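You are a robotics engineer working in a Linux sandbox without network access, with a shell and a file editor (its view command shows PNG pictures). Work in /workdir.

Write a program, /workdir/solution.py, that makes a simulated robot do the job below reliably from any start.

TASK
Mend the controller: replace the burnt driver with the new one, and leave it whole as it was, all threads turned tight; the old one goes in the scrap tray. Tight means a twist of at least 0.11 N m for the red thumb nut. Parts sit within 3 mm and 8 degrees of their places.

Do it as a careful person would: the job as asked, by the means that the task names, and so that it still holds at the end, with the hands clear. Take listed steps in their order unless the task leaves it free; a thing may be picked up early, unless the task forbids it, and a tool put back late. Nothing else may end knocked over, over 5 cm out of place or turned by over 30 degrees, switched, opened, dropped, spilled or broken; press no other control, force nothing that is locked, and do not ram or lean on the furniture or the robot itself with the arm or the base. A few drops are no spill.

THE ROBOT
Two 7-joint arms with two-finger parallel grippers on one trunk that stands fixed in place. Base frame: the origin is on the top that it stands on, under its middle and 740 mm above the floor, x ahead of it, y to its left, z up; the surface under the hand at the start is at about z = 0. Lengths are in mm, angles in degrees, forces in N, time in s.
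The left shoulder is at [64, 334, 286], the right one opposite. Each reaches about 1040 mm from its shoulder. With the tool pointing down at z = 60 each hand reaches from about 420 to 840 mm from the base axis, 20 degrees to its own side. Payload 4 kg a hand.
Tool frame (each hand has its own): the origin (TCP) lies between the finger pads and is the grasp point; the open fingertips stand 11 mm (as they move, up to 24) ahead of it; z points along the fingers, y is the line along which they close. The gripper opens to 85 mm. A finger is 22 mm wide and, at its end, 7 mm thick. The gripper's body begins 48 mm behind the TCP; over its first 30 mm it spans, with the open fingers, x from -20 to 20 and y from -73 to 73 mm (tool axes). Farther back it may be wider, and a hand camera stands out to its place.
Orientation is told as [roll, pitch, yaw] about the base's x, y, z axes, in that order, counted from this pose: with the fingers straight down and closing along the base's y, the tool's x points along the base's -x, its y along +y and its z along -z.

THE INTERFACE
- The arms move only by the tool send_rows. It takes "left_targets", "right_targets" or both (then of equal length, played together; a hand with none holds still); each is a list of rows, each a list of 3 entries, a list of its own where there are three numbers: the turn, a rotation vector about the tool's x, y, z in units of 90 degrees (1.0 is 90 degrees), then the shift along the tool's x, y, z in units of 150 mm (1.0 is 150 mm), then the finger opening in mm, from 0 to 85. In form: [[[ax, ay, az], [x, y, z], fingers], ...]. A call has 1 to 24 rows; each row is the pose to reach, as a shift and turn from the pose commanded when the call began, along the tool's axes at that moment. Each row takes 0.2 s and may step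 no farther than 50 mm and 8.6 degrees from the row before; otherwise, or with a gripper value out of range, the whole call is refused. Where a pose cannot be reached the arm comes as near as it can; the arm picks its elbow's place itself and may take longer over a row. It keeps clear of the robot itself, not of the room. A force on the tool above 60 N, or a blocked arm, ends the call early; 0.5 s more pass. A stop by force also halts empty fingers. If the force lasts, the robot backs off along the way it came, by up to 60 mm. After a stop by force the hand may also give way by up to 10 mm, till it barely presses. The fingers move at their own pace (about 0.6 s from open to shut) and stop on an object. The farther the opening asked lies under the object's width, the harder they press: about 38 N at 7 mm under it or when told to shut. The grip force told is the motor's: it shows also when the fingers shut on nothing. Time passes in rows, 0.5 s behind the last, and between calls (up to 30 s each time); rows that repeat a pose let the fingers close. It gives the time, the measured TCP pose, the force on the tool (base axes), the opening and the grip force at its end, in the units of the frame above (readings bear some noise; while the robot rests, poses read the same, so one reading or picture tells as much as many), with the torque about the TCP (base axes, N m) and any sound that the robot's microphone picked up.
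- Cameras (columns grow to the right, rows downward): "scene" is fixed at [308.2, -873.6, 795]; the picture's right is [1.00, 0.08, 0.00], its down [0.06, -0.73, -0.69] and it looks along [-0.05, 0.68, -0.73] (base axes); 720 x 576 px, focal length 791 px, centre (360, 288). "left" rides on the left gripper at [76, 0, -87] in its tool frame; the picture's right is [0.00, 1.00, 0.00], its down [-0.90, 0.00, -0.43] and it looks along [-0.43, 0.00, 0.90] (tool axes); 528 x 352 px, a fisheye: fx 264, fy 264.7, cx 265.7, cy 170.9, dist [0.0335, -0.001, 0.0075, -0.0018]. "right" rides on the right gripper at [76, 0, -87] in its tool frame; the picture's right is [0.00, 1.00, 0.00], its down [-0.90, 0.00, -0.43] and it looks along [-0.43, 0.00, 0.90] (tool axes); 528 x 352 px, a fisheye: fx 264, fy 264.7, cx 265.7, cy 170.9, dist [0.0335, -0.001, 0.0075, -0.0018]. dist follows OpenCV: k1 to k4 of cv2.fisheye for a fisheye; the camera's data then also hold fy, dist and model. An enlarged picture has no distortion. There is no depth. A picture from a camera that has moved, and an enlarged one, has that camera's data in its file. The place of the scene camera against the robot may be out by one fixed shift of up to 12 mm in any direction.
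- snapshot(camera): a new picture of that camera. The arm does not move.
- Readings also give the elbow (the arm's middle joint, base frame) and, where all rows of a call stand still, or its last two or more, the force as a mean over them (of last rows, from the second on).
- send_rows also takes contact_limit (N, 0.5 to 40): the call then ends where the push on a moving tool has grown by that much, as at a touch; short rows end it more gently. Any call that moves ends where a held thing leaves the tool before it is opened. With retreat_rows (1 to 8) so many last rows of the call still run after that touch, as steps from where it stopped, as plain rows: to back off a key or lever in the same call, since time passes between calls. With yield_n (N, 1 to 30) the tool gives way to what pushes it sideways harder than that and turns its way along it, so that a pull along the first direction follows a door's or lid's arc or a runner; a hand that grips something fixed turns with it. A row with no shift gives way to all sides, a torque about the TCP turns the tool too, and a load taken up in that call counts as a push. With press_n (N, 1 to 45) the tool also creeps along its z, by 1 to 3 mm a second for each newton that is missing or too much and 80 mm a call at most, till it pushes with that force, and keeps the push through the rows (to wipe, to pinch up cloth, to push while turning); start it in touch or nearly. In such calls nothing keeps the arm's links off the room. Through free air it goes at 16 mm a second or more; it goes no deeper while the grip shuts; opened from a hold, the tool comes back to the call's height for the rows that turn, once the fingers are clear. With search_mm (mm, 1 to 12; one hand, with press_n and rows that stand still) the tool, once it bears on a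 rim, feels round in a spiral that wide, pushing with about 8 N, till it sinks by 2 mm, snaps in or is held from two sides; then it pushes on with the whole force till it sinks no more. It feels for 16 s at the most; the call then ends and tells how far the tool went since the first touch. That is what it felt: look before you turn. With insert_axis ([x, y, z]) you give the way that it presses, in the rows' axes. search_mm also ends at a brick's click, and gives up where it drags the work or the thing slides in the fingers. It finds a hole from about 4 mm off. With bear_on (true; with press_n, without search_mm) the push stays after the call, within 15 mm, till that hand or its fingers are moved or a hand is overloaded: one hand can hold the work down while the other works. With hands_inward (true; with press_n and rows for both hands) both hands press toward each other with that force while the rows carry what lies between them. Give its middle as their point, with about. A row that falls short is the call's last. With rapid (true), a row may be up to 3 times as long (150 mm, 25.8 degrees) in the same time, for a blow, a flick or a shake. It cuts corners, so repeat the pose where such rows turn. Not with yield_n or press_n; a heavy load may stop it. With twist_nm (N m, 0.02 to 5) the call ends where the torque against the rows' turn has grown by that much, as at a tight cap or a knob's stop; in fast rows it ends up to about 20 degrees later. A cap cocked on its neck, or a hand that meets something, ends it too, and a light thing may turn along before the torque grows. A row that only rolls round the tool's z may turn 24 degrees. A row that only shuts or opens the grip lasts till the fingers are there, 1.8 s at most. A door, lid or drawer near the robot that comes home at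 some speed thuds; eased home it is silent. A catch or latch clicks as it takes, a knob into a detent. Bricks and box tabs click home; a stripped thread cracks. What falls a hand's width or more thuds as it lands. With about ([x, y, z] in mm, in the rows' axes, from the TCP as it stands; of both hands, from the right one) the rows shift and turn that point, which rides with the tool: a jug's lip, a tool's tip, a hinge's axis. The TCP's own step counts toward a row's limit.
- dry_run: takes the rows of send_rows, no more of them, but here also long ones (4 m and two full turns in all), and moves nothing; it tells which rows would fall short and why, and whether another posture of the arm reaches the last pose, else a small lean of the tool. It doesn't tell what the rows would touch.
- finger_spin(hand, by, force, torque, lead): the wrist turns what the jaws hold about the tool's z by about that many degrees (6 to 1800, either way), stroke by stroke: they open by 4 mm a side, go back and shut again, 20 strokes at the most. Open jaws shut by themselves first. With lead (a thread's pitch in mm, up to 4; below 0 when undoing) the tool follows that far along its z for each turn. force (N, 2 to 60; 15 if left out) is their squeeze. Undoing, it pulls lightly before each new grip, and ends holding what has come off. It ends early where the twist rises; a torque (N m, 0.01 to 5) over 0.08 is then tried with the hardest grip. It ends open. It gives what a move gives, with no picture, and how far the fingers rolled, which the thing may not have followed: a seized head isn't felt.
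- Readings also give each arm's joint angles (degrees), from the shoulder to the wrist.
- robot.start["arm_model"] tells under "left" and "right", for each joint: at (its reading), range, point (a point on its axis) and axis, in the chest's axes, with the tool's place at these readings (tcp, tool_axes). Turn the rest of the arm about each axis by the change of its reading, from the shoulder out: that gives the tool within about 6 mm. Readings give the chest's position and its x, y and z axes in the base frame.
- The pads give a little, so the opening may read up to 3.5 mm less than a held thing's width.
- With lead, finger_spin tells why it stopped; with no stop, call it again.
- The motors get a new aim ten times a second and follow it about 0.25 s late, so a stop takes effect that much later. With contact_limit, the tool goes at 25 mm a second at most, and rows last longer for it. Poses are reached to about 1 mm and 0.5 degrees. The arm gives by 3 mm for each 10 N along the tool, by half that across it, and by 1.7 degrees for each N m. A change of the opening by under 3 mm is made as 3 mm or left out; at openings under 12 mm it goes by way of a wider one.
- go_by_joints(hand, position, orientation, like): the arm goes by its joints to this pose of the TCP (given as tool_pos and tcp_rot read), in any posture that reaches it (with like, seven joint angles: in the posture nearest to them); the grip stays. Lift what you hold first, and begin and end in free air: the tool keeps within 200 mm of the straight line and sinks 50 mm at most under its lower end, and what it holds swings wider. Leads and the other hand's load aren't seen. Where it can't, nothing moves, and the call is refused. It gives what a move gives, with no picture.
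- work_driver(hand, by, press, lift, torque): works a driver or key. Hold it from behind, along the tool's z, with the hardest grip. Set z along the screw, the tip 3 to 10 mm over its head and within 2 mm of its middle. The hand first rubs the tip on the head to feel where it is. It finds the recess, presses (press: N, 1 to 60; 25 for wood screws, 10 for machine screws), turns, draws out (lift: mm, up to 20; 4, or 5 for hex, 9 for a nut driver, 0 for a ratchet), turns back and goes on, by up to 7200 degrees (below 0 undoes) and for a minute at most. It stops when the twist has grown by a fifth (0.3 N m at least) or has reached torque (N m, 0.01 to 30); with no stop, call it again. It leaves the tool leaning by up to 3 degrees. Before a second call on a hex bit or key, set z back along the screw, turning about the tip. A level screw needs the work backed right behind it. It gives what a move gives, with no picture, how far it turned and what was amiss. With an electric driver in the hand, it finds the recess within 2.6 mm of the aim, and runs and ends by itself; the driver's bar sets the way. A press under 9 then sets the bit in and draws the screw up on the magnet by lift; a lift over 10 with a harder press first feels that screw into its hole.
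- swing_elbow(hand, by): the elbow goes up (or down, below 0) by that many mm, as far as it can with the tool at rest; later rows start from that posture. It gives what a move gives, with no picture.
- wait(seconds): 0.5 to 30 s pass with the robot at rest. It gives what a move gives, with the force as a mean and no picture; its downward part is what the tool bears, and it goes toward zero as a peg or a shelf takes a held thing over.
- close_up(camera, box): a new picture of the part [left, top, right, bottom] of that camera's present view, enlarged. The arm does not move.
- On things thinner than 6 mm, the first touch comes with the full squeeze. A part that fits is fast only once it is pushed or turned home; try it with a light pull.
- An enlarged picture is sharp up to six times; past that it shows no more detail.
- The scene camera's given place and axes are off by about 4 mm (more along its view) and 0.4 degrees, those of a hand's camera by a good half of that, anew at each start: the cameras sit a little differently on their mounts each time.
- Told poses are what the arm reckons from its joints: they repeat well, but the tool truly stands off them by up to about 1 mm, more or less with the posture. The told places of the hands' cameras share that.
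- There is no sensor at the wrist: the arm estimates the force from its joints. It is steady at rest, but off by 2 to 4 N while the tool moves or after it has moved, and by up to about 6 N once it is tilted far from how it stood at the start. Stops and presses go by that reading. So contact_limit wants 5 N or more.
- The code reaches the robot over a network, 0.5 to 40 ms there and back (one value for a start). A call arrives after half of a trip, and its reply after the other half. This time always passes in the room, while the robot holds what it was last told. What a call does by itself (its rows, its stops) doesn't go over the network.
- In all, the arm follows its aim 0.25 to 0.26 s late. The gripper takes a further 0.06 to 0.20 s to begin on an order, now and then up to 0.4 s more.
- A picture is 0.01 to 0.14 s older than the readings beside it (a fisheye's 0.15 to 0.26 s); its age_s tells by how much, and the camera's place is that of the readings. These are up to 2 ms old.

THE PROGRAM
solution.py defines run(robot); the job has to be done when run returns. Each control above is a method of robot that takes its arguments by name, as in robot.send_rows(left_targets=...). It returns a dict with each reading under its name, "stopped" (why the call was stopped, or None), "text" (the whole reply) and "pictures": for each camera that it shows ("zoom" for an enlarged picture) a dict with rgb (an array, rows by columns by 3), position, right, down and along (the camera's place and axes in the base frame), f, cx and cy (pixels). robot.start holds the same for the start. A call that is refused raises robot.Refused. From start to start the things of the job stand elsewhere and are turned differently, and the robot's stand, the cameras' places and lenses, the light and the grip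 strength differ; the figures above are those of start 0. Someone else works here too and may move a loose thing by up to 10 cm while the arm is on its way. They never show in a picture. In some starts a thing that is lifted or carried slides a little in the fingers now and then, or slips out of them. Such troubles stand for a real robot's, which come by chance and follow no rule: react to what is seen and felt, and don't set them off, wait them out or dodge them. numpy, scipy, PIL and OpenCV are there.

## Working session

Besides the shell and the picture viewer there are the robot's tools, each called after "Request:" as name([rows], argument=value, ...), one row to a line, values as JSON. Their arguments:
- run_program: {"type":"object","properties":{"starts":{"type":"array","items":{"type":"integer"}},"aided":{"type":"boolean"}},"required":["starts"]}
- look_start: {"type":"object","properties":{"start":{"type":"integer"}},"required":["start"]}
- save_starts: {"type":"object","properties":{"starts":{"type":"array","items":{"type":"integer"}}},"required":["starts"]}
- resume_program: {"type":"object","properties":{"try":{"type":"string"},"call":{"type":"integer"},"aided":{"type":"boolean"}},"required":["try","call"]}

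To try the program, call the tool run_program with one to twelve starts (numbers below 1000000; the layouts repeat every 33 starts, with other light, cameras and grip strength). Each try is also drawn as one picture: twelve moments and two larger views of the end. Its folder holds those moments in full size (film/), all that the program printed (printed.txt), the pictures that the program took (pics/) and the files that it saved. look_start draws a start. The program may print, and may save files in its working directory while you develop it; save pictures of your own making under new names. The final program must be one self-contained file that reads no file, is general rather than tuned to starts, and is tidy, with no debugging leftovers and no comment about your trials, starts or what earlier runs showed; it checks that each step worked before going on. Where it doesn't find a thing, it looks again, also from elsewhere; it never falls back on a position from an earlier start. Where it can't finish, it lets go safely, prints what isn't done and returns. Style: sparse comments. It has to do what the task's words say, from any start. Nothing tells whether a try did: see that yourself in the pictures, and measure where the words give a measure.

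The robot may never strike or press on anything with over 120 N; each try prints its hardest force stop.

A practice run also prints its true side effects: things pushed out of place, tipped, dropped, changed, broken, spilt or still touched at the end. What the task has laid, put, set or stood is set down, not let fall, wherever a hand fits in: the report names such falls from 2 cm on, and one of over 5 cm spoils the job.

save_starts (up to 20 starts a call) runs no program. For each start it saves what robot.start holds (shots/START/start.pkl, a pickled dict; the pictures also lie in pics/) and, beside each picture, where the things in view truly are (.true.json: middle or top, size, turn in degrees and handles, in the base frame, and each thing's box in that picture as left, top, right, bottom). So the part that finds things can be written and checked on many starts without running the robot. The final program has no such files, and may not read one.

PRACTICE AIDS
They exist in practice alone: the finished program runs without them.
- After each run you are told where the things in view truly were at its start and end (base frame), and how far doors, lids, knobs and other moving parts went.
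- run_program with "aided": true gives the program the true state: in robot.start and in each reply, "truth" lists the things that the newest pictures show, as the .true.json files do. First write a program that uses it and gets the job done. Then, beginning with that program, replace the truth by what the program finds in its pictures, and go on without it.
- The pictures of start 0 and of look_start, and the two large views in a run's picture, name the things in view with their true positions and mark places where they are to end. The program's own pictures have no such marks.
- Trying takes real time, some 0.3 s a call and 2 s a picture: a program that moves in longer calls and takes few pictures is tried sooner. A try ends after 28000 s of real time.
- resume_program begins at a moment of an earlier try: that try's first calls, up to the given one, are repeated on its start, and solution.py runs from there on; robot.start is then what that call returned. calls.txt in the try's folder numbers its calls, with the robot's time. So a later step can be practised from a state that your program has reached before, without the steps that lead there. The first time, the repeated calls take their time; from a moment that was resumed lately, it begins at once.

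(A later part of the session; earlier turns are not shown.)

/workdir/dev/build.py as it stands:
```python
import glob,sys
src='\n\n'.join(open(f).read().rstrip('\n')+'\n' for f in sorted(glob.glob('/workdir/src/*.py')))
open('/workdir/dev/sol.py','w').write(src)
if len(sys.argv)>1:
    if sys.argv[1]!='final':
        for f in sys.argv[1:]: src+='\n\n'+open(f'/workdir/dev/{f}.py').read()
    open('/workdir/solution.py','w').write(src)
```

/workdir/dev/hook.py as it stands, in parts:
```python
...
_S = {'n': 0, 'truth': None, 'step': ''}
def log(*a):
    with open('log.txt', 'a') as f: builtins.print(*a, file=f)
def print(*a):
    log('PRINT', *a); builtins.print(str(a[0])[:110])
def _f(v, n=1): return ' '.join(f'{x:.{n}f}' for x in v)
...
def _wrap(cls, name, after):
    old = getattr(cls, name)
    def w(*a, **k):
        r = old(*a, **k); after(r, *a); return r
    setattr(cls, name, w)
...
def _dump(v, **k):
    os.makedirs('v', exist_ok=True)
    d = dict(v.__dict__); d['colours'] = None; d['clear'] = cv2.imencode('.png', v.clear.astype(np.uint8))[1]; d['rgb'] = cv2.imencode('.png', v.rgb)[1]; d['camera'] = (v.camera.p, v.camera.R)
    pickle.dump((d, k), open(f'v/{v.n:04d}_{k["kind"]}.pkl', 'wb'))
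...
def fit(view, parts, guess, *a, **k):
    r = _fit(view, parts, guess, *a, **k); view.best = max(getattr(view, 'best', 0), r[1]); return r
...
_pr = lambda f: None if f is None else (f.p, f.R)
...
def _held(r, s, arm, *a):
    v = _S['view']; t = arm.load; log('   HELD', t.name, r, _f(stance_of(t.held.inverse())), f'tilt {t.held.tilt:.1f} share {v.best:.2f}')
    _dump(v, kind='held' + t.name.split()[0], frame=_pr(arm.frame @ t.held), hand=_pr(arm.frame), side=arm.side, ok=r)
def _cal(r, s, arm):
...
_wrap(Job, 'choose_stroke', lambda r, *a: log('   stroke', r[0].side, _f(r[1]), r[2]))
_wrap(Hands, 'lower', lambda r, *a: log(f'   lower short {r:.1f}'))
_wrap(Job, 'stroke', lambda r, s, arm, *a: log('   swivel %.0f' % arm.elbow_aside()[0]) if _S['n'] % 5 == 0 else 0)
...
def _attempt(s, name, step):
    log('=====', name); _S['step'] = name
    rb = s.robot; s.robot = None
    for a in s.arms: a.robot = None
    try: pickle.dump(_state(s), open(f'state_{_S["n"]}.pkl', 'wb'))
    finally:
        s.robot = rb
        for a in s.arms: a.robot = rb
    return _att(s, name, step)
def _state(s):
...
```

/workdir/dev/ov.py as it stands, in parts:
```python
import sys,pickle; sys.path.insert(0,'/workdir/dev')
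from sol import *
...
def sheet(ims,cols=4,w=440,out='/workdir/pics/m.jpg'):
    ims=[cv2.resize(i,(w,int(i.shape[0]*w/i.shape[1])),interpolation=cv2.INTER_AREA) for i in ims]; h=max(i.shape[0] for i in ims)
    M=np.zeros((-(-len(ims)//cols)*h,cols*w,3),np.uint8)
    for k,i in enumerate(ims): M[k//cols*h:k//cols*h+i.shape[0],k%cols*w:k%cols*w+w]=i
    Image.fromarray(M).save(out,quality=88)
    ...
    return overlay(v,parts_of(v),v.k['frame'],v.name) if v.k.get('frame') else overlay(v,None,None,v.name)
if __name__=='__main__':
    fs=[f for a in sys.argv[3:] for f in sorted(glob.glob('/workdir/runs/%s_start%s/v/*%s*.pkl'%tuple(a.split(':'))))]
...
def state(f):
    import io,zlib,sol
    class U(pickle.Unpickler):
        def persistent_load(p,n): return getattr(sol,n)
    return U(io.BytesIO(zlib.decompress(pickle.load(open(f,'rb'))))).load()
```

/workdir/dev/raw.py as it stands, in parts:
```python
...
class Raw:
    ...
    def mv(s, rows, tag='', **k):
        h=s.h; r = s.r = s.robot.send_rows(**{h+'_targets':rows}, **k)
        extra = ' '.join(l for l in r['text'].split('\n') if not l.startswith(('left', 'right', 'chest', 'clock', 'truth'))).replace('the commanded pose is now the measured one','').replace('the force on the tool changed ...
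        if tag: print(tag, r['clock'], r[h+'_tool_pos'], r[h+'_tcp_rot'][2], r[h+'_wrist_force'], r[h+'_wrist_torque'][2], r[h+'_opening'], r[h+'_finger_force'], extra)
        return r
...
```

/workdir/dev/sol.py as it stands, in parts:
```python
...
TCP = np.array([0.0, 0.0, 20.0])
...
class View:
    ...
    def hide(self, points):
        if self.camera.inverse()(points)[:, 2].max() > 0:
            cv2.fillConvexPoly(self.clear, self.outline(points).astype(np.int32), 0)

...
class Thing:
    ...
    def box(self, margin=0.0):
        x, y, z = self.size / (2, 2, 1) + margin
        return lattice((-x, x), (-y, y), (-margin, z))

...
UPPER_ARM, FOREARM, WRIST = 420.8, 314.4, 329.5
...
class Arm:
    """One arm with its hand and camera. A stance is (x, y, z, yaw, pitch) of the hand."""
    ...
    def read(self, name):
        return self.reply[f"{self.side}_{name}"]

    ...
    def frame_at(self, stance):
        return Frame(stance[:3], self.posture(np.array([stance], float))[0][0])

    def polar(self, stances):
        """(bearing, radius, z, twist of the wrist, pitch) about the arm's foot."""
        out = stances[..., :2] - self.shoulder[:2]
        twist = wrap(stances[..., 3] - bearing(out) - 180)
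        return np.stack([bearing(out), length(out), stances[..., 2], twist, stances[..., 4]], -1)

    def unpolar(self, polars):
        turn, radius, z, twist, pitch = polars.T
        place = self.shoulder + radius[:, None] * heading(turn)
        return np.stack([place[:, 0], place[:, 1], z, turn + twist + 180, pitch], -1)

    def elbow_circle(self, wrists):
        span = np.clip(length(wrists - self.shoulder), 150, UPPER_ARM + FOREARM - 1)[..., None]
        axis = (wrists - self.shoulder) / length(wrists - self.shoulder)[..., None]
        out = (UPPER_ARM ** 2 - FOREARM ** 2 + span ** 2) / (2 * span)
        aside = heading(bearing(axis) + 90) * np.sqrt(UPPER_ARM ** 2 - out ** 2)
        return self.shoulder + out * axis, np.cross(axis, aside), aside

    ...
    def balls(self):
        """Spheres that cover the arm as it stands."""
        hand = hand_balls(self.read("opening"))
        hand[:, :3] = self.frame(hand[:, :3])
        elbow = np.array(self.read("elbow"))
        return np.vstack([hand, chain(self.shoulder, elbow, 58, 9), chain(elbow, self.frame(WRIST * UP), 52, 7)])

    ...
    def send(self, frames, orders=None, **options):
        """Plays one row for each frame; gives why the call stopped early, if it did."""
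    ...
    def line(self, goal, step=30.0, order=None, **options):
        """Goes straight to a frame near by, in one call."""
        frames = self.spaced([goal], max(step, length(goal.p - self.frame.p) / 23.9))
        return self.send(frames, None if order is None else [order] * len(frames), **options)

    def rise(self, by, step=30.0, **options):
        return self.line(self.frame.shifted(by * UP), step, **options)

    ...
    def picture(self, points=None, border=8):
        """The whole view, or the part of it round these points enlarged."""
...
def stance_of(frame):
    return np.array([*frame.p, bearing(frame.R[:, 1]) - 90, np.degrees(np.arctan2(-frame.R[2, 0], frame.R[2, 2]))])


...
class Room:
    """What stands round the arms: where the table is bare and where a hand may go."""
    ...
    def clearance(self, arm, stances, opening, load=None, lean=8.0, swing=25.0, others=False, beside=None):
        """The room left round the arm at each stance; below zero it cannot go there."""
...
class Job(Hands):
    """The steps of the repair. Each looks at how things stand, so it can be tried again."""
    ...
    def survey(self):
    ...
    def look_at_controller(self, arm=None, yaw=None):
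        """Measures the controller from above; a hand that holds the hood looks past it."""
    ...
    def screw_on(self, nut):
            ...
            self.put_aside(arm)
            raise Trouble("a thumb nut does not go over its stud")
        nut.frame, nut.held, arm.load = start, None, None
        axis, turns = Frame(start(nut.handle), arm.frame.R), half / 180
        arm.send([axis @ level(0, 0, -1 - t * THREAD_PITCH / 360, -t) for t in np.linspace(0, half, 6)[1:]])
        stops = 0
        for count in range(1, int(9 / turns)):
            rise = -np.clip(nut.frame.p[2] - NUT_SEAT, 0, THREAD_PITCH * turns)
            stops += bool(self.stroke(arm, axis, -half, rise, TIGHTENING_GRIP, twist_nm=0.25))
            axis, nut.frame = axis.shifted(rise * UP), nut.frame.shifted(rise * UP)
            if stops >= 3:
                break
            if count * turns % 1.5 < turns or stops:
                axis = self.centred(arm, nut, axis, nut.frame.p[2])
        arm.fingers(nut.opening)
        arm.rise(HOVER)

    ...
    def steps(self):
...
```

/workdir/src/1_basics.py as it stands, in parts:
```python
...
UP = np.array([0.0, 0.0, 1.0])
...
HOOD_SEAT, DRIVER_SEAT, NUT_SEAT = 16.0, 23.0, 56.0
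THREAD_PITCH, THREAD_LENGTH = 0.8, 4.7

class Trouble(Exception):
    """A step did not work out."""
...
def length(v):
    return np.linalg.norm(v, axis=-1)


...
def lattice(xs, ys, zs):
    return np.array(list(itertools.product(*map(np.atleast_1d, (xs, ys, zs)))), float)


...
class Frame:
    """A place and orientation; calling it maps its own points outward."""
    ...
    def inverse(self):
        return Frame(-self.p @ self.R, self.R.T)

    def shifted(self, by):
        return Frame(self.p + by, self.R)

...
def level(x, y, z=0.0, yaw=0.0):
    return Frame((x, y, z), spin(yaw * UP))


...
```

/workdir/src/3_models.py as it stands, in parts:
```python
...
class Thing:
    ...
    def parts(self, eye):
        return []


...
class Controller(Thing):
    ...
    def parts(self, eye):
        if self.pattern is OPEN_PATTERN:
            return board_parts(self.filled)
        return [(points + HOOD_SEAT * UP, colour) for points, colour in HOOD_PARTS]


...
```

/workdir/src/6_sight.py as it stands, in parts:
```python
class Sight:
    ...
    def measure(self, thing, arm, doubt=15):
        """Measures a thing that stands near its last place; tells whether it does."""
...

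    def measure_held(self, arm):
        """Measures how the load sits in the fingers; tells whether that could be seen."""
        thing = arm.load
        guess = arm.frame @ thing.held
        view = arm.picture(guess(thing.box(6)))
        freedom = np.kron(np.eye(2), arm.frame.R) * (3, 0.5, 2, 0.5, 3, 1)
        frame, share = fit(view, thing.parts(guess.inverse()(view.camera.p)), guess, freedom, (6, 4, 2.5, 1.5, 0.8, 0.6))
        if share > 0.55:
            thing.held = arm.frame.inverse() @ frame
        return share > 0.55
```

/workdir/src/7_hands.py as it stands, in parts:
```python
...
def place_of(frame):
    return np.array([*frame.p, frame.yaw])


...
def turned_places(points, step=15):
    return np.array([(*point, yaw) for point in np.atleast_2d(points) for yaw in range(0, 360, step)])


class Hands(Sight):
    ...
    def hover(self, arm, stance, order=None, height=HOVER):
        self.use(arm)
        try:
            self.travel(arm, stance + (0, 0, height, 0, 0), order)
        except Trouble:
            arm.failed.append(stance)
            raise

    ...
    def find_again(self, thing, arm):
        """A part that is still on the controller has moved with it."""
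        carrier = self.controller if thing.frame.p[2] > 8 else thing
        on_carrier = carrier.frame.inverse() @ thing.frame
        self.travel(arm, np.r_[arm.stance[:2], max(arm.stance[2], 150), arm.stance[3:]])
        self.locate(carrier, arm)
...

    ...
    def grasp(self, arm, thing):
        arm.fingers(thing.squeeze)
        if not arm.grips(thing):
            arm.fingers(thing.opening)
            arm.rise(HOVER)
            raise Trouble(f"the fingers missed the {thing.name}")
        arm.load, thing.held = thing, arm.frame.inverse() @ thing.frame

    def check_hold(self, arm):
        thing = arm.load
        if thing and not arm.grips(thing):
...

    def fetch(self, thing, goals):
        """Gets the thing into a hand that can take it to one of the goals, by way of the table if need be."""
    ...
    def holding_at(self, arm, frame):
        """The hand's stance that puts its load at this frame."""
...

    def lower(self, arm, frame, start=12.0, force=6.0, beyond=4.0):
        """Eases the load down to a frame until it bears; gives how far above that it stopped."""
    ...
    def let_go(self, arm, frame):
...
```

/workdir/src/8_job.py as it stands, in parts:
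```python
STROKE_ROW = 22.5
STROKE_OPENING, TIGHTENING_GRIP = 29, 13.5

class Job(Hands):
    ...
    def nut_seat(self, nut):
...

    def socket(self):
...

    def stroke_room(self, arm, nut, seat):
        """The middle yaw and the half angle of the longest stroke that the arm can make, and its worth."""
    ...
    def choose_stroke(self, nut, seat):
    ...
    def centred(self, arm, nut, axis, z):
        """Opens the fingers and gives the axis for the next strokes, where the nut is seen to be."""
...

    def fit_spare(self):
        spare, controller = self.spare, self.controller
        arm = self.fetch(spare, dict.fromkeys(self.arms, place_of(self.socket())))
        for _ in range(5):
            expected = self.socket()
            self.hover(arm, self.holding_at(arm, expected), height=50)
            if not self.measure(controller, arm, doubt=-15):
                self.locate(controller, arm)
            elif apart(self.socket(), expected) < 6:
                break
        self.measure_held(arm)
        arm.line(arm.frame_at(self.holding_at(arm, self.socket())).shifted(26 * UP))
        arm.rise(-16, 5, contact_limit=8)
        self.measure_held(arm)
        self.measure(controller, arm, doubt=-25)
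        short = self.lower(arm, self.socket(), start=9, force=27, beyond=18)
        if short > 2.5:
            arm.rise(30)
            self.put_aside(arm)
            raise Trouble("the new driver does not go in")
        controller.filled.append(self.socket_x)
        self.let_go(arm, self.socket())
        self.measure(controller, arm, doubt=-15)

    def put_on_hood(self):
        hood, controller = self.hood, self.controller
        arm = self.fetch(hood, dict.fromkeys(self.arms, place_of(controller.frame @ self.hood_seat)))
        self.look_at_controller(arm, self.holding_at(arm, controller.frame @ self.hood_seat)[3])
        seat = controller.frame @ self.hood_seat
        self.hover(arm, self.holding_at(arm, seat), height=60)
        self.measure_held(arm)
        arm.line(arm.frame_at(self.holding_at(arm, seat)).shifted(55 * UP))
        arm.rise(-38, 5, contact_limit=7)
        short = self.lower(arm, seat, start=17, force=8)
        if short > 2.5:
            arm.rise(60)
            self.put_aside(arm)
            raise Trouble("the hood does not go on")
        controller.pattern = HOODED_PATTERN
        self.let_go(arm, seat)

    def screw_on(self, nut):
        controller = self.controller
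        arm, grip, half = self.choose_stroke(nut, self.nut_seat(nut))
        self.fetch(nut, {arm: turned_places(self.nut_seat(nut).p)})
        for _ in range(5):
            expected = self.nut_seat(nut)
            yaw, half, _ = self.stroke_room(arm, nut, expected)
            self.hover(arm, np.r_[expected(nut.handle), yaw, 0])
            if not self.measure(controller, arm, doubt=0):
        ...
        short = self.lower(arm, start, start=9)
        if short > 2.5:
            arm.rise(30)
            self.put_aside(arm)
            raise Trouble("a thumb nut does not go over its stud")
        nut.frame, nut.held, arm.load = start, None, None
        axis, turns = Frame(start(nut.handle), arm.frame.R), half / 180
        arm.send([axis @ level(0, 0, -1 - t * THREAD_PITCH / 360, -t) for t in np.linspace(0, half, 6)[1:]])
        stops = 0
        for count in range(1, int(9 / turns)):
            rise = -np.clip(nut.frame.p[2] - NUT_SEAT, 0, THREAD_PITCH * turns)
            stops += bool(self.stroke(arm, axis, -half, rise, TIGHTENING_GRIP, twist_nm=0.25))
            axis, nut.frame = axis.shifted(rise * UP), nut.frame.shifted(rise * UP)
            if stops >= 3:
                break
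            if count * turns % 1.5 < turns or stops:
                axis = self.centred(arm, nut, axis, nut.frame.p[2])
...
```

View /workdir/pics/m.jpg

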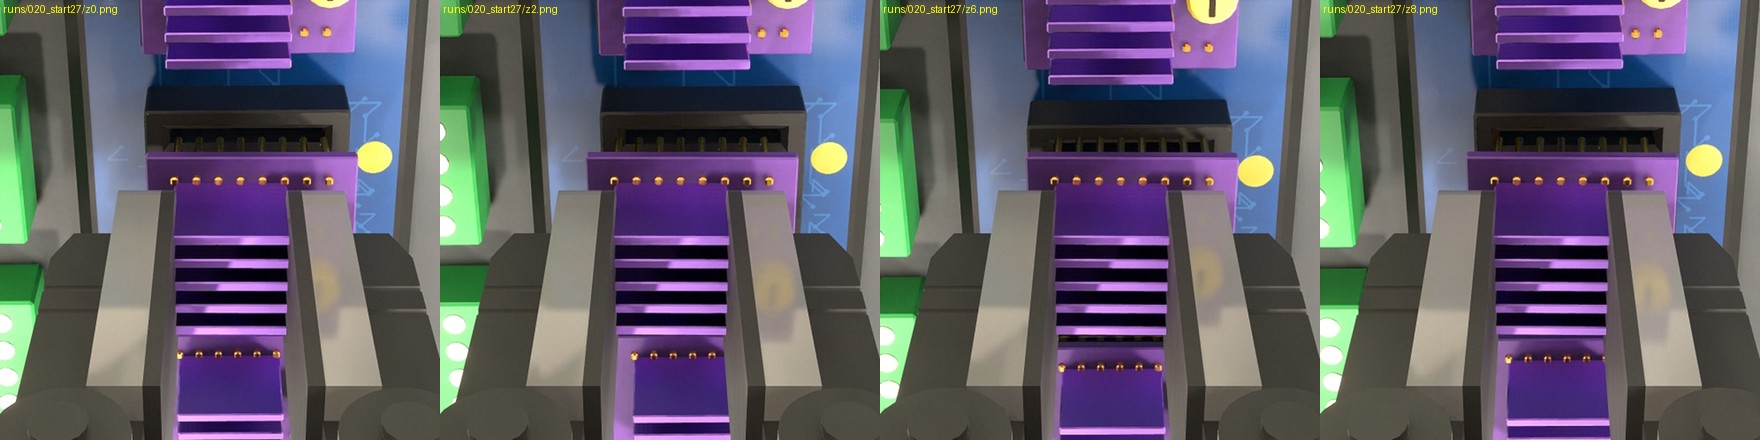

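```bash
cd /workdir
python3 - <<'E'
import re
def sub(f,a,b,n=1):
    s=open(f).read(); assert a in s,(f,a); open(f,'w').write(s.replace(a,b,n))
f='src/6_sight.py'
s=open(f).read(); i=s.index('    def measure_held')
s=s[:i]+'''    def measure_held(self, arm, resting_at=None, view=None):
        """Measures how the load sits in the fingers; tells whether that could be seen.

        One picture hardly shows depth, so either the load rests at a known height or it may only have sagged.
        """
        thing = arm.load
        guess, freedom = arm.frame @ thing.held, (0.5, 0.4, 4, 0.3, 1.5, 1)
        if resting_at is not None:
            guess, freedom = guess.shifted((resting_at - guess.p[2]) * UP), (3, 1, 0.05, 0.3, 0.5, 1)
        view = view or arm.picture(guess(thing.box(6)))
        frame, share = fit(view, thing.parts(guess.inverse()(view.camera.p)), guess,
                           np.kron(np.eye(2), arm.frame.R) * freedom, (6, 4, 2.5, 1.5, 0.8, 0.6))
        if share > 0.55:
            thing.held = arm.frame.inverse() @ frame
        return share > 0.55
'''
open(f,'w').write(s)
f='src/7_hands.py'
sub(f,'''        arm.load, thing.held = thing, arm.frame.inverse() @ thing.frame
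''','''        arm.load, thing.held = thing, arm.frame.inverse() @ thing.frame
        if thing is not self.burnt:
            self.measure_held(arm, resting_at=thing.frame.p[2])
''')
f='src/8_job.py'
s=open(f).read(); i=s.index('    def fit_spare'); j=s.index('    def put_on_hood')
s=s[:i]+'''    def bring_over(self, arm, stance, height, doubt):
        """Carries the load over its place on the controller, following that if it has moved."""
        for _ in range(5):
            expected = stance()
            self.hover(arm, expected, height=height)
            if not self.measure(self.controller, arm, doubt):
                self.find_again(self.controller, arm)
            elif length(stance()[:2] - expected[:2]) < 6:
                return self.measure_held(arm)
        raise Trouble("the controller cannot be made out")

    def touch_socket(self, arm, aim):
        """Sets the driver's pins on the socket, until one picture shows both in line."""
        spare, controller = self.spare, self.controller
        for start in (7, 2, 2, 2):
            if self.lower(arm, self.socket() @ level(*aim, PIN_LENGTH), start, force=5, beyond=8) < -4:
                return
            view = arm.picture(self.socket()(lattice((-34, 34), (-24, 42), 0)))
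            self.measure_held(arm, DRIVER_SEAT + PIN_LENGTH, view)
            pins = arm.frame @ spare.held
            view.hide(pins(spare.box(1)))
            frame, share = fit(view, controller.parts(None), controller.frame, (2, 2, 0.05, 0, 0, 1), (2, 1.2, 0.8, 0.6))
            if share > 0.5:
                controller.frame = level(*frame.p[:2], 0, frame.yaw)
            if np.abs(self.socket().inverse()(pins.p)[:2] - aim).max() < 0.45:
                return

    def fit_spare(self):
        spare, controller = self.spare, self.controller
        arm = self.fetch(spare, dict.fromkeys(self.arms, place_of(self.socket())))
        self.bring_over(arm, lambda: self.holding_at(arm, self.socket()), 50, -15)
        arm.line(arm.frame_at(self.holding_at(arm, self.socket())).shifted(26 * UP))
        arm.rise(-13, 5, contact_limit=8)
        for aim in ((0, 0), (0, 0), (0.8, 0), (-0.8, 0), (0, 0.8), (0, -0.8)):
            self.touch_socket(arm, aim)
            arm.rise(-PIN_LENGTH - 18, 1.5, contact_limit=27)
            self.check_hold(arm)
            if "snap" in arm.reply["text"]:
                break
            arm.rise(3)
        else:
            arm.rise(30)
            raise Trouble("the new driver does not go in")
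        controller.filled.append(self.socket_x)
        self.let_go(arm, self.socket())
        self.measure(controller, arm, doubt=-15)

'''+s[j:]
i=s.index('    def screw_on'); j=s.index('        stops = 0')
s=s[:i]+'''    def start_nut(self, arm, nut):
        """Sets a nut on its stud and turns it under a light push, so that it sinks onto the thread."""
        def stance():
            seat = self.nut_seat(nut)
            return np.r_[seat(nut.handle), self.stroke_room(arm, nut, seat)[0], 0]

        for aim in ((0, 0), (0, 0), (1.5, 0), (-1.5, 0), (0, 1.5), (0, -1.5)):
            self.bring_over(arm, stance, 30, 0)
            nut.held = Frame(nut.held.p)
            start = level(*self.nut_seat(nut).p + (*aim, THREAD_LENGTH), arm.stance[3])
            self.lower(arm, start, start=9, force=5)
            arm.send([arm.frame @ level(0, 0, 0, -turn) for turn in (7, 14, 21, 28)], press_n=5)
            self.check_hold(arm)
            if (arm.frame @ nut.held).p[2] < start.p[2] + 3:
                nut.frame, nut.held, arm.load = start, None, None
                return
        raise Trouble("a thumb nut does not go over its stud")

    def screw_on(self, nut):
        arm, grip, half = self.choose_stroke(nut, self.nut_seat(nut))
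        self.fetch(nut, {arm: turned_places(self.nut_seat(nut).p)})
        self.start_nut(arm, nut)
        yaw, half, _ = self.stroke_room(arm, nut, nut.frame)
        axis, turns = arm.frame_at(np.r_[nut.frame(nut.handle), yaw, 0]), half / 180
        axis = self.centred(arm, nut, axis, nut.frame.p[2])
'''+s[j:]
s=s.replace('TIGHTENING_GRIP = 29, 13.5','TIGHTENING_GRIP = 29, 12')
open(f,'w').write(s)
sub('src/1_basics.py','THREAD_PITCH, THREAD_LENGTH = 0.8, 4.7','THREAD_PITCH, THREAD_LENGTH, PIN_LENGTH = 0.8, 4.7, 5.8')
# hook: log the true offset of the load in the hand
sub('dev/hook.py',"""    v = _S['view']; t = arm.load; log('   HELD', t.name, r, _f(stance_of(t.held.inverse())), f'tilt {t.held.tilt:.1f} share {v.best:.2f}')
    _dump(v, kind='held' + t.name.split()[0], frame=_pr(arm.frame @ t.held), hand=_pr(arm.frame), side=arm.side, ok=r)""",
"""    v = _S['view']; t = arm.load; f = arm.frame @ t.held; c = f(t.size * UP / 2)
    tt = sorted([x for x in v.truth or [] if 'centre' in x and abs(x['size'][2] - t.size[2]) < 1], key=lambda x: length(x['centre'] - c))
    log('   HELD', t.name, r, _f(stance_of(t.held.inverse())), f'share {v.best:.2f}', *([f"err {_f((c - tt[0]['centre']) @ arm.frame.R)} tt{tt[0]['tilt']}"] if tt else []))
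    _dump(v, kind='held' + t.name.split()[0], frame=_pr(f), hand=_pr(arm.frame), side=arm.side, ok=r, ctl=_pr(s.controller.frame), filled=list(s.controller.filled))""")
sub('dev/hook.py',"_wrap(Hands, 'lower',","_wrap(Job, 'touch_socket', lambda r, s, arm, *a: log('   pins off', _f(s.socket().inverse()((arm.frame @ s.spare.held).p), 2)))\n_wrap(Hands, 'lower',")
E
python3 dev/build.py hook; nproc
```

```text
2
```

Request:
run_program(starts=[27,0,2,3,4,5,7,8], aided=true)

```text
start 27: the program ran to its end; ended at 271 s after 111 calls; force stops 0; side effects: ctl hood is still touched; picture: runs/021_start27/film.png
truly, at the start (base frame, mm): plotter controller middle [234.0, 170.0, 33.0], turned -47.0 degrees; fan hood middle [235.0, 170.0, 36.0], turned -47.0 degrees; driver middle [140.0, 35.0, 11.0], turned -15.0 degrees; red thumb nut middle [196.0, 211.0, 63.0], turned -47.0 degrees; red thumb nut middle [273.0, 129.0, 63.0], turned -47.0 degrees; scrap tray top [225.0, -75.0, 4.0], turned -90.0 degrees; leaflet middle [481.0, 131.0, 133.0], turned -80.0 degrees; scrap tray middle [225.0, -75.0, 14.0], turned -90.0 degrees; spares holder middle [95.0, -65.0, 6.0], turned -90.0 degrees
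truly, at the end (base frame, mm): plotter controller middle [234.0, 169.0, 33.0], turned -47.0 degrees; fan hood middle [234.0, 169.0, 59.0], turned -47.0 degrees; driver middle [140.0, 35.0, 11.0], turned -15.0 degrees; red thumb nut middle [96.0, 162.0, 7.0], turned 101.0 degrees; red thumb nut middle [330.0, 53.0, 7.0], turned 87.0 degrees; scrap tray top [225.0, -75.0, 4.0], turned -90.0 degrees; leaflet middle [481.0, 131.0, 133.0], turned -80.0 degrees; scrap tray middle [225.0, -75.0, 14.0], turned -90.0 degrees; spares holder middle [95.0, -65.0, 6.0], turned -90.0 degrees
take off the hood: the right arm has no clear way there
take off the hood: the right arm has no clear way there
take off the hood: the right arm has no clear way there
Not done: take off the hood; find the burnt driver; put the burnt driver in the scrap tray; fit the new driver

start 0: the program ran to its end; ended at 401 s after 196 calls; force stops 0; side effects: none; picture: runs/021_start0/film.png
truly, at the start (base frame, mm): plotter controller middle [210.0, -173.0, 33.0], turned 11.0 degrees; fan hood middle [210.0, -173.0, 36.0], turned 11.0 degrees; driver middle [338.0, -408.0, 11.0], turned 57.0 degrees; red thumb nut middle [155.0, -183.0, 63.0], turned 11.0 degrees; red thumb nut middle [265.0, -163.0, 63.0], turned 11.0 degrees; scrap tray top [353.0, -318.0, 4.0], turned -45.0 degrees; leaflet middle [381.0, 38.0, 133.0], turned -41.0 degrees; scrap tray middle [353.0, -318.0, 14.0], turned -45.0 degrees; spares holder middle [254.0, -403.0, 6.0], turned -45.0 degrees
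truly, at the end (base frame, mm): plotter controller middle [203.0, -174.0, 33.0], turned 12.0 degrees; fan hood middle [-29.0, -197.0, 20.0], turned 0.0 degrees; driver middle [172.0, -180.0, 34.0], turned 12.0 degrees; driver middle [235.0, -167.0, 34.0], turned 12.0 degrees; driver middle [204.0, -174.0, 32.0], turned 12.0 degrees; red thumb nut middle [168.0, -37.0, 7.0], turned 144.0 degrees; red thumb nut middle [365.0, -162.0, 7.0], turned 119.0 degrees; burnt driver middle [337.0, -308.0, 15.0], turned 30.0 degrees; scrap tray top [353.0, -318.0, 4.0], turned -45.0 degrees
put the hood back: the left arm has no clear way there
put the hood back: the left arm has no clear way there
put the hood back: the left arm has no clear way there
Not done: put the hood back; tighten the second thumb nut; tighten the first thumb nut; take the hands away

start 2: the program ran to its end; ended at 758 s after 368 calls; force stops 0; side effects: none; picture: runs/021_start2/film.png
truly, at the start (base frame, mm): plotter controller middle [297.0, 413.0, 33.0], turned -115.0 degrees; fan hood middle [297.0, 413.0, 36.0], turned -115.0 degrees; driver middle [250.0, 174.0, 11.0], turned -141.0 degrees; red thumb nut middle [321.0, 463.0, 63.0], turned -115.0 degrees; red thumb nut middle [273.0, 362.0, 63.0], turned -115.0 degrees; scrap tray top [156.0, 125.0, 4.0], turned 115.0 degrees; leaflet middle [388.0, 79.0, 133.0], turned -130.0 degrees; scrap tray middle [156.0, 125.0, 14.0], turned 115.0 degrees
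truly, at the end (base frame, mm): plotter controller middle [294.0, 412.0, 33.0], turned -115.0 degrees; fan hood middle [295.0, 413.0, 36.0], turned 65.0 degrees; red thumb nut middle [271.0, 361.0, 63.0], turned -93.0 degrees; red thumb nut middle [318.0, 463.0, 63.0], turned -93.0 degrees; burnt driver middle [167.0, 107.0, 15.0], turned 150.0 degrees; scrap tray top [156.0, 125.0, 4.0], turned 115.0 degrees
put the hood back: the hood does not go on
The controller is mended.

start 3: the program ran to its end; ended at 289 s after 129 calls; force stops 0; side effects: none; picture: runs/021_start3/film.png
truly, at the start (base frame, mm): plotter controller middle [199.0, -236.0, 33.0], turned -77.0 degrees; fan hood middle [199.0, -236.0, 36.0], turned -77.0 degrees; driver middle [276.0, -358.0, 11.0], turned -27.0 degrees; red thumb nut middle [186.0, -182.0, 63.0], turned -77.0 degrees; red thumb nut middle [211.0, -291.0, 63.0], turned -77.0 degrees; scrap tray top [404.0, -403.0, 4.0], turned 115.0 degrees; leaflet middle [371.0, -123.0, 133.0], turned -46.0 degrees; scrap tray middle [404.0, -403.0, 14.0], turned 115.0 degrees; spares holder middle [325.0, -474.0, 6.0], turned -45.0 degrees
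truly, at the end (base frame, mm): plotter controller middle [195.0, -236.0, 33.0], turned -77.0 degrees; fan hood middle [-48.0, -144.0, 20.0], turned -100.0 degrees; driver middle [188.0, -205.0, 34.0], turned -77.0 degrees; driver middle [202.0, -267.0, 34.0], turned -77.0 degrees; driver middle [276.0, -358.0, 11.0], turned -27.0 degrees; red thumb nut middle [59.0, -180.0, 7.0], turned 55.0 degrees; red thumb nut middle [312.0, -288.0, 7.0], turned 31.0 degrees; burnt driver middle [60.0, -88.0, 11.0], turned -120.0 degrees; scrap tray top [404.0, -403.0, 4.0], turned 115.0 degrees; leaflet middle [371.0, -123.0, 133.0], turned -46.0 degrees
put the burnt driver in the scrap tray: the left arm has no clear way there
put the burnt driver in the scrap tray: the left arm has no clear way there
put the burnt driver in the scrap tray: the left arm has no clear way there
Not done: put the burnt driver in the scrap tray; fit the new driver; put the hood back; tighten the second th

start 4: the program ran to its end; ended at 644 s after 334 calls; force stops 0; side effects: none; picture: runs/021_start4/film.png
truly, at the start (base frame, mm): plotter controller middle [132.0, 133.0, 33.0], turned -163.0 degrees; fan hood middle [132.0, 133.0, 36.0], turned -163.0 degrees; driver middle [157.0, 38.0, 11.0], turned 28.0 degrees; red thumb nut middle [186.0, 149.0, 63.0], turned -163.0 degrees; red thumb nut middle [79.0, 117.0, 63.0], turned -163.0 degrees; scrap tray top [225.0, -75.0, 4.0], turned -90.0 degrees; leaflet middle [472.0, 164.0, 133.0], turned -77.0 degrees; scrap tray middle [225.0, -75.0, 14.0], turned -90.0 degrees
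truly, at the end (base frame, mm): plotter controller middle [133.0, 128.0, 33.0], turned -163.0 degrees; fan hood middle [133.0, 127.0, 36.0], turned -163.0 degrees; driver middle [133.0, 128.0, 32.0], turned -163.0 degrees; red thumb nut middle [186.0, 144.0, 63.0], turned -142.0 degrees; red thumb nut middle [79.0, 111.0, 63.0], turned -111.0 degrees; burnt driver middle [220.0, -76.0, 15.0], turned -180.0 degrees; scrap tray top [225.0, -75.0, 4.0], turned -90.0 degrees
take off the second thumb nut: the right arm has no clear way there
The controller is mended.

start 5: the program ran to its end; ended at 260 s after 88 calls; force stops 0; side effects: ctl nut is still touched; picture: runs/021_start5/film.png
truly, at the start (base frame, mm): plotter controller middle [325.0, 297.0, 33.0], turned -75.0 degrees; fan hood middle [325.0, 297.0, 36.0], turned -75.0 degrees; driver middle [238.0, 149.0, 11.0], turned -130.0 degrees; red thumb nut middle [311.0, 352.0, 63.0], turned -75.0 degrees; red thumb nut middle [339.0, 243.0, 63.0], turned -75.0 degrees; scrap tray top [128.0, 111.0, 4.0], turned -76.0 degrees; leaflet middle [468.0, 80.0, 133.0], turned -137.0 degrees; scrap tray middle [128.0, 111.0, 14.0], turned -76.0 degrees
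truly, at the end (base frame, mm): plotter controller middle [324.0, 296.0, 33.0], turned -75.0 degrees; fan hood middle [324.0, 296.0, 36.0], turned -75.0 degrees; driver middle [238.0, 149.0, 11.0], turned -130.0 degrees; red thumb nut middle [223.0, 251.0, 7.0], turned 64.0 degrees; red thumb nut middle [338.0, 242.0, 80.0], turned 53.0 degrees; scrap tray top [128.0, 111.0, 4.0], turned -76.0 degrees; leaflet middle [468.0, 80.0, 133.0], turned -137.0 degrees; scrap tray middle [128.0, 111.0, 14.0], turned -76.0 degrees; spares holder middle [21.0, 170.0, 6.0], turned -135.0 degrees
take off the second thumb nut: the right arm has no clear way there
take off the second thumb nut: the right arm has no clear way there
take off the second thumb nut: the right arm has no clear way there
Not done: take off the second thumb nut; take off the hood; find the burnt driver; put the burnt driver in the

start 7: the program ran to its end; ended at 643 s after 343 calls; force stops 0; side effects: none; picture: runs/021_start7/film.png
truly, at the start (base frame, mm): plotter controller middle [137.0, -90.0, 33.0], turned 101.0 degrees; fan hood middle [137.0, -90.0, 36.0], turned 101.0 degrees; driver middle [133.0, 37.0, 11.0], turned 151.0 degrees; red thumb nut middle [147.0, -145.0, 63.0], turned 101.0 degrees; red thumb nut middle [126.0, -35.0, 63.0], turned 101.0 degrees; scrap tray top [50.0, 126.0, 4.0], turned -173.0 degrees
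truly, at the end (base frame, mm): plotter controller middle [137.0, -87.0, 33.0], turned 102.0 degrees; fan hood middle [136.0, -86.0, 36.0], turned 102.0 degrees; driver middle [143.0, -118.0, 34.0], turned 102.0 degrees; driver middle [130.0, -55.0, 34.0], turned 102.0 degrees; driver middle [137.0, -87.0, 32.0], turned 102.0 degrees; red thumb nut middle [148.0, -141.0, 63.0], turned -150.0 degrees; red thumb nut middle [125.0, -32.0, 63.0], turned -177.0 degrees; burnt driver middle [70.0, 127.0, 15.0], turned 120.0 degrees; scrap tray top [50.0, 126.0, 4.0], turned -173.0 degrees
take off the hood: the left arm has no clear way there
put the hood back: the fingers met something beside the hood
The controller is mended.

start 8: the program ran to its end; ended at 259 s after 105 calls; force stops 0; side effects: ctl hood is still touched; picture: runs/021_start8/film.png
truly, at the start (base frame, mm): plotter controller middle [143.0, -44.0, 33.0], turned 104.0 degrees; fan hood middle [143.0, -44.0, 36.0], turned 104.0 degrees; driver middle [225.0, 201.0, 11.0], turned -91.0 degrees; red thumb nut middle [156.0, -98.0, 63.0], turned 104.0 degrees; red thumb nut middle [129.0, 10.0, 63.0], turned 104.0 degrees; scrap tray top [55.0, 150.0, 4.0], turned 2.0 degrees; spares holder middle [155.0, 215.0, 6.0], turned 90.0 degrees
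truly, at the end (base frame, mm): plotter controller middle [142.0, -44.0, 33.0], turned 103.0 degrees; fan hood middle [143.0, -44.0, 60.0], turned 103.0 degrees; driver middle [225.0, 201.0, 11.0], turned -91.0 degrees; red thumb nut middle [258.0, -35.0, 7.0], turned -156.0 degrees; red thumb nut middle [240.0, 55.0, 7.0], turned -136.0 degrees; scrap tray top [55.0, 150.0, 4.0], turned 2.0 degrees; scrap tray middle [55.0, 150.0, 14.0], turned 2.0 degrees; spares holder middle [155.0, 215.0, 6.0], turned 90.0 degrees; leaflet middle [-191.0, -75.0, 133.0], turned 90.0 degrees
take off the hood: the right arm has no clear way there
take off the hood: the right arm has no clear way there
take off the hood: the right arm has no clear way there
Not done: take off the hood; find the burnt driver; put the burnt driver in the scrap tray; fit the new driver
```

```bash
cd /workdir; cat >> dev/hook.py <<'E'
_route = Room.route
def _rt(s, arm, goal, opening):
    t = time.process_time()
    try: return _route(s, arm, goal, opening)
    except Trouble:
        job = _S['job']; rb = job.robot; job.robot = None
        for a in job.arms: a.robot = None
        job.fail = (arm.side, goal, opening); pickle.dump(_state(job), open(f'route_{_S["n"]}.pkl', 'wb')); job.robot = rb
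        for a in job.arms: a.robot = rb
        log('   NOROUTE', arm.side, _f(arm.stance), '->', _f(goal), _f(s.clearance(arm, [arm.stance, goal], opening, arm.load, others=True)), _f(s.clearance(arm, [arm.stance, goal], opening, arm.load))); raise
    finally:
        if time.process_time() - t > 1: log(f'   slow route {time.process_time() - t:.1f}')
Room.route = _rt
E
sed -i "s/    log('=====', name); _S\['step'\] = name/    log('=====', name); _S['step'] = name; _S['job'] = s/" dev/hook.py
for s in 27 0 3 5 8; do echo S$s; grep -B5 -m1 "no clear way" runs/021_start$s/log.txt | sed 's/TRUE.*//' | cut -c1-170; grep " l[0-9]* " runs/021_start$s/log.txt | tail -1 | cut -c1-150; grep " r[0-9][0-9]* " runs/021_start$s/log.txt | tail -1 | cut -c1-150; done
```

```text
S27
#106 t265.3 grasp/fingers r1  p 234.4 169.0 58.6 r -0.2 0.2 -46.9 F 0.0 -0.3 -0.4 Tz 0.08 o56.2 g22.1 q 64 46 -11 87 10 48 55  
#107 tNone measure_held/picture close_up right 
   HELD hood True 0.3 0.1 22.0 -0.1 0.3 share 0.72 err -0.1 0.2 -0.0 tt0
#108 t267.6 lift/rise r8 {'contact_limit': 30} p 234.3 169.2 82.0 r -0.2 0.2 -46.9 F -1.6 0.0 -2.1 Tz -0.2 o56.2 g22.3 q 64 44 -11 86 10 51 55  
#109 tNone put_aside/scene_view snapshot scene 
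PRINT take off the hood: the right arm has no clear way there
#53 t134.4 travel/follow l5  p 396.3 613.2 390.1 r 0.4 0.0 -148.2 F -0.2 -0.1 -0.1 Tz -0.03 o22.0 g0.1 q -11 20 46 72 -15 94 22  
#108 t267.6 lift/rise r8 {'contact_limit': 30} p 234.3 169.2 82.0 r -0.2 0.2 -46.9 F -1.6 0.0 -2.1 Tz -0.2 o56.2 g22.3 q 64 44 -11 86 10 51 55  
S0
#180 tNone measure/picture close_up left 
   match OPEN_PATTERN 208.2 -168.7 0.0 y14.7 t0.0 0.53
   MEASURE controller True 204.0 -172.6 0.0 y11.6 t0.0 share 0.79
===== put the hood back
   grip hood left 0.0 0.0 22.0 0.0 0.0 True
PRINT put the hood back: the left arm has no clear way there
#183 t378.7 travel/raise_elbow l0 {'by': 250} p -166.4 198.9 390.0 r 0.1 0.0 -64.0 F 0.5 0.1 -1.8 Tz 0.0 o28.1 g0.0 q 87 -11 -49 97 -8 90 108  
#196 t401.5 travel/follow r14  p -321.8 -112.7 390.2 r -0.3 0.2 -154.2 F 2.2 -0.9 -0.8 Tz -0.09 o78.5 g0.1 q 150 17 -1 70 1 92 -125  
S3
#127 t286.5 set_down/lower l11 {'contact_limit': 6.0} p 62.4 -90.6 39.2 r 0.1 0.1 59.9 F 3.0 -1.1 1.4 Tz -0.06 o14.0 g33.6 q 86 38 -5 111 6 31 25 STOP stopped in row 11 (
   lower short 0.2
#128 t287.6 let_go/fingers l1  p 62.4 -90.6 39.1 r 0.1 0.1 59.9 F 3.0 -1.0 1.4 Tz -0.05 o28.1 g0.0 q 86 38 -5 111 6 31 25  
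#129 t288.5 let_go/rise l2  p 61.2 -91.1 75.4 r 0.1 0.1 59.8 F 0.9 0.9 -0.7 Tz 0.02 o28.1 g0.2 q 85 34 -6 109 6 37 25  
   grip burnt driver right 0.0 2.5 19.0 0.0 0.0 True
PRINT put the burnt driver in the scrap tray: the left arm has no clear way there
#129 t288.5 let_go/rise l2  p 61.2 -91.1 75.4 r 0.1 0.1 59.8 F 0.9 0.9 -0.7 Tz 0.02 o28.1 g0.2 q 85 34 -6 109 6 37 25  
#14 t18.3 travel/raise_elbow r0 {'by': 250} p -16.0 -762.7 390.6 r 0.0 0.0 -59.9 F 1.2 0.3 -1.2 Tz -0.12 o85.3 g0.2 q -74 19 39 71 -12 94 -129  
S5
   MEASURE thumb nut True 338.9 242.4 60.8 y0.0 t0.0 share 1.00
#83 t248.0 unscrew/centred r1  p 339.1 242.7 87.5 r -0.1 -0.1 -51.2 F 0.0 -0.4 0.6 Tz 0.0 o28.8 g0.1 q 49 62 -40 56 36 73 46  
#84 t253.2 unscrew/stroke r15  p 339.3 242.2 87.9 r 0.0 -0.2 -50.9 F 0.8 0.8 0.8 Tz 0.1 o20.8 g18.2 q 49 62 -40 56 36 73 46  
#85 t255.3 unscrew/rise r8 {'contact_limit': 7} p 338.8 242.3 99.7 r -0.1 -0.2 -51.1 F 0.9 -0.3 0.1 Tz 0.03 o20.8 g18.8 q 49 61 -40 56 36 74 46  
#86 tNone put_aside/scene_view snapshot scene 
PRINT take off the second thumb nut: the right arm has no clear way there
#6 t6.5 travel/follow l6  p 279.8 710.9 390.9 r 0.1 0.1 20.1 F 0.3 0.3 -0.7 Tz -0.1 o85.2 g0.1 q -41 18 29 71 -9 93 -132  
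#85 t255.3 unscrew/rise r8 {'contact_limit': 7} p 338.8 242.3 99.7 r -0.1 -0.2 -51.1 F 0.9 -0.3 0.1 Tz 0.03 o20.8 g18.8 q 49 61 -40 56 36 74 46  
S8
#100 t253.0 grasp/fingers r1  p 142.2 -43.5 57.9 r 0.0 -0.3 -76.4 F -0.9 -1.5 1.9 Tz 0.12 o55.9 g33.7 q 66 27 -11 132 14 21 16  
#101 tNone measure_held/picture close_up right 
   HELD hood False -0.0 0.0 22.0 0.0 0.0 share 0.55 err -0.2 -0.3 -0.0 tt0
#102 t255.2 lift/rise r8 {'contact_limit': 30} p 143.0 -43.2 82.3 r 0.3 0.0 -76.4 F 2.1 0.2 -1.9 Tz 0.05 o55.9 g33.8 q 64 23 -13 131 12 26 17  
#103 tNone put_aside/scene_view snapshot scene 
PRINT take off the hood: the right arm has no clear way there
#6 t5.3 travel/follow l3  p 472.9 480.8 389.6 r -0.2 -0.2 -20.1 F -1.4 1.6 -2.4 Tz 0.01 o85.3 g0.0 q 12 21 51 72 -16 94 -124  
#102 t255.2 lift/rise r8 {'contact_limit': 30} p 143.0 -43.2 82.3 r 0.3 0.0 -76.4 F 2.1 0.2 -1.9 Tz 0.05 o55.9 g33.8 q 64 23 -13 131 12 26 17  
```

```bash
cd /workdir && cat > dev/fake.py <<'E'
"""Offline planner test: perfect arm and sight, from a state saved after the survey."""
import sys,time,glob; sys.path.insert(0,'/workdir/dev')
from ov import *
import sol
class FR:
    class Refused(Exception): pass
    clock=0
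def reply(a):
    f=a.frame; m,top,_=a.elbow_circle(f(WRIST*UP)); r=dict(a.reply); s=a.side
    r.update({s+'_tool_pos':f(TCP),s+'_tcp_rot':Rotation.from_matrix(f.R).as_euler('xyz',degrees=True),s+'_elbow':m+top,s+'_opening':a.order,'stopped':None,'text':'snap pop',s+'_wrist_force':[0,0,0],s+'_wrist_torque':[0,0,0]}); a.reply=r
def send(a,frames,orders=None,**o):
    assert len(frames)<=24
    a.frame=frames[-1]; a.order=(orders or [a.order])[-1]; FR.clock+=.2*len(frames)+.5; reply(a)
    return 'twist' if 'twist_nm' in o else None
Arm.send=send; Arm.grips=lambda a,t: True; Arm.raise_elbow=lambda *a: None
class Fake(Job):
    def scene_view(s): pass
    def hand_view(s,a): pass
    def calibrate(s,a): pass
    def measure(s,*a,**k): return True
    def measure_held(s,*a,**k): return True
    def locate(s,*a): pass
    def find_front(s,a): pass
    def touch_socket(s,arm,aim): pass
    def find_burnt(s): s.look_at_controller(); s.socket_x=s.which
    def lower(s,arm,frame,*a,**k): arm.line(arm.frame_at(s.holding_at(arm,frame))); return 0
    def let_go(s,arm,frame):
        arm.frame=arm.frame_at(s.holding_at(arm,frame)); s.moves.append(f'{arm.load.name[:1]}{arm.side[0].upper()}({frame.p[0]:.0f},{frame.p[1]:.0f})'); Job.let_go(s,arm,frame)
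def load(d,which=0.0):
    fs=sorted(glob.glob(f'/workdir/runs/{d}/state_*.pkl'),key=lambda f:int(f.split('_')[-1][:-4]))
    j=state(fs[1]); j.__class__=Fake; j.robot=FR; j.which=which; j.moves=[]
    for a in j.arms: a.robot=FR
    return j
def sim(j,verbose=False):
    FR.clock=0; t=time.process_time()
    for name,step in j.steps()[1:]:
        try: step()
        except Trouble as e:
            if verbose: raise
            return f'FAIL {name}: {e} '+' '.join(j.moves)
    return f'ok {FR.clock:.0f}s cpu {time.process_time()-t:.0f} '+' '.join(j.moves)
if __name__=='__main__':
    for d in sys.argv[1:]: print(d,sim(load(d)),flush=True)
E
cat > dev/t8.py <<'E'
from fake import *
old=Room.route
def rt(s,arm,goal,opening):
    try: return old(s,arm,goal,opening)
    except Trouble:
        print(arm.side,arm.stance,goal,arm.polar(arm.stance),arm.polar(goal),s.clearance(arm,[arm.stance,goal],opening,arm.load,others=True),s.clearance(arm,[arm.stance,goal],opening,arm.load))
        a,b=arm.polar(arm.stance),arm.polar(goal); a[2]=b[2]=110
        print(s.clearance(arm,arm.unpolar(np.linspace(a,b,12)),opening,arm.load,others=True)); print(s.clearance(arm,arm.unpolar(np.linspace(a,b,12)),opening,arm.load)); raise
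Room.route=rt
for d in sys.argv[1:]: print(d,sim(load(d)),flush=True)
E
cd dev; python3 build.py; python3 t8.py 021_start27 021_start0 021_start3 021_start5 021_start8
```

```text
021_start27 ok 287s cpu 6 tR(294,288) tR(114,126) hR(222,378) bR(225,-55) nR(236,172) hR(236,172)
left [ 153.72 -187.14  102.3    80.27   -0.  ] [-107.06  130.82  370.     30.      0.  ] [-79.73 525.54 102.3  -20.    -0.  ] [-130.  260.  370.  -20.    0.] [10.51 32.49] [22.2  32.49]
[ 10.88   8.04  24.    49.85  27.54  -7.73 -33.33 -62.25 -41.93  -7.49  26.12  58.24]
[ 22.37   8.04  27.78  60.77  27.54  -7.73 -33.33 -62.25 -41.93  -7.49  26.12  58.24]
021_start0 FAIL take the hands away: the left arm has no clear way there tL(186,-54) tL(366,-162) hL(6,-162) bL(339,-301) nR(438,-216) nL(208,-176) hL(208,-176)
021_start3 FAIL take off the hood: there is no room for the hood tL(60,-180) tL(-30,-180)
021_start5 FAIL take off the hood: there is no room for the hood tR(222,252) tR(456,270)
right [142.  -43.5  62.  -75.   -0. ] [204. 378.  34. -80.   0.] [ 73.98 297.9   62.    31.02  -0.  ] [ 78.48 722.37  34.    21.52   0.  ] [ 30.04 -29.57] [30.04 33.32]
[ 24.79  36.56  50.85  64.    64.    51.82  22.89  -4.1  -29.76 -43.85 -53.23 -49.84]
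[24.79 36.56 50.85 64.   64.   64.   46.01 25.31 15.52 19.87 23.07 32.55]
021_start8 FAIL take off the hood: the right arm has no clear way there tR(258,18) tR(204,108)
```

```bash
cd /workdir/dev && cat > mp.py <<'E'
from fake import *
def mapim(j,t=''):
    r=j.room; im=np.zeros((*r.table.shape,3),np.uint8); im[r.table]=(60,90,60); im[r.bare]=(110,170,110); im=cv2.resize(im,None,fx=3,fy=3,interpolation=cv2.INTER_NEAREST)
    px=lambda p:((np.atleast_2d(p)[:,1::-1]-r.cells[0,0,1::-1])/2+1).astype(np.int32)
    for th in j.things:
        if th.frame is not None: cv2.polylines(im,[cv2.convexHull(px(th.frame(th.box())))],True,(255,255,0),1)
    if r.leaflet: cv2.polylines(im,[cv2.convexHull(px(r.leaflet(LEAFLET)))],True,(255,255,255),1)
    for b in r.fixed: cv2.circle(im,tuple(map(int,px(b)[0])),int(b[3]/2),(255,80,80),1)
    for a in j.arms:
        for b in a.balls(): cv2.circle(im,tuple(map(int,px(b)[0])),int(b[3]/2),(80,120,255),1)
    n,d=r.walls; out=((r.cells@n.T)>d).any(-1); im[cv2.resize(out.astype(np.uint8),None,fx=3,fy=3,interpolation=0)>0]+=np.uint8([70,0,0])
    im=np.ascontiguousarray(im[::-1,::-1][120:-150]); cv2.putText(im,t,(5,25),0,.9,(255,255,255),2); return im
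if __name__=='__main__':
    sheet([mapim(load(d),d) for d in sys.argv[1:]]+[np.array(Image.open(f'/workdir/shots/{int(d.split("start")[1])%33}/pics/000_scene.png').convert('RGB'))[:504] for d in sys.argv[1:]],len(sys.argv)-1,600)
E
ls ../shots/3/pics; python3 mp.py 021_start3 021_start5 021_start8
```

```text
000_left.json
000_left.png
000_left.true.json
000_right.json
000_right.png
000_right.true.json
000_scene.json
000_scene.png
000_scene.true.json
```

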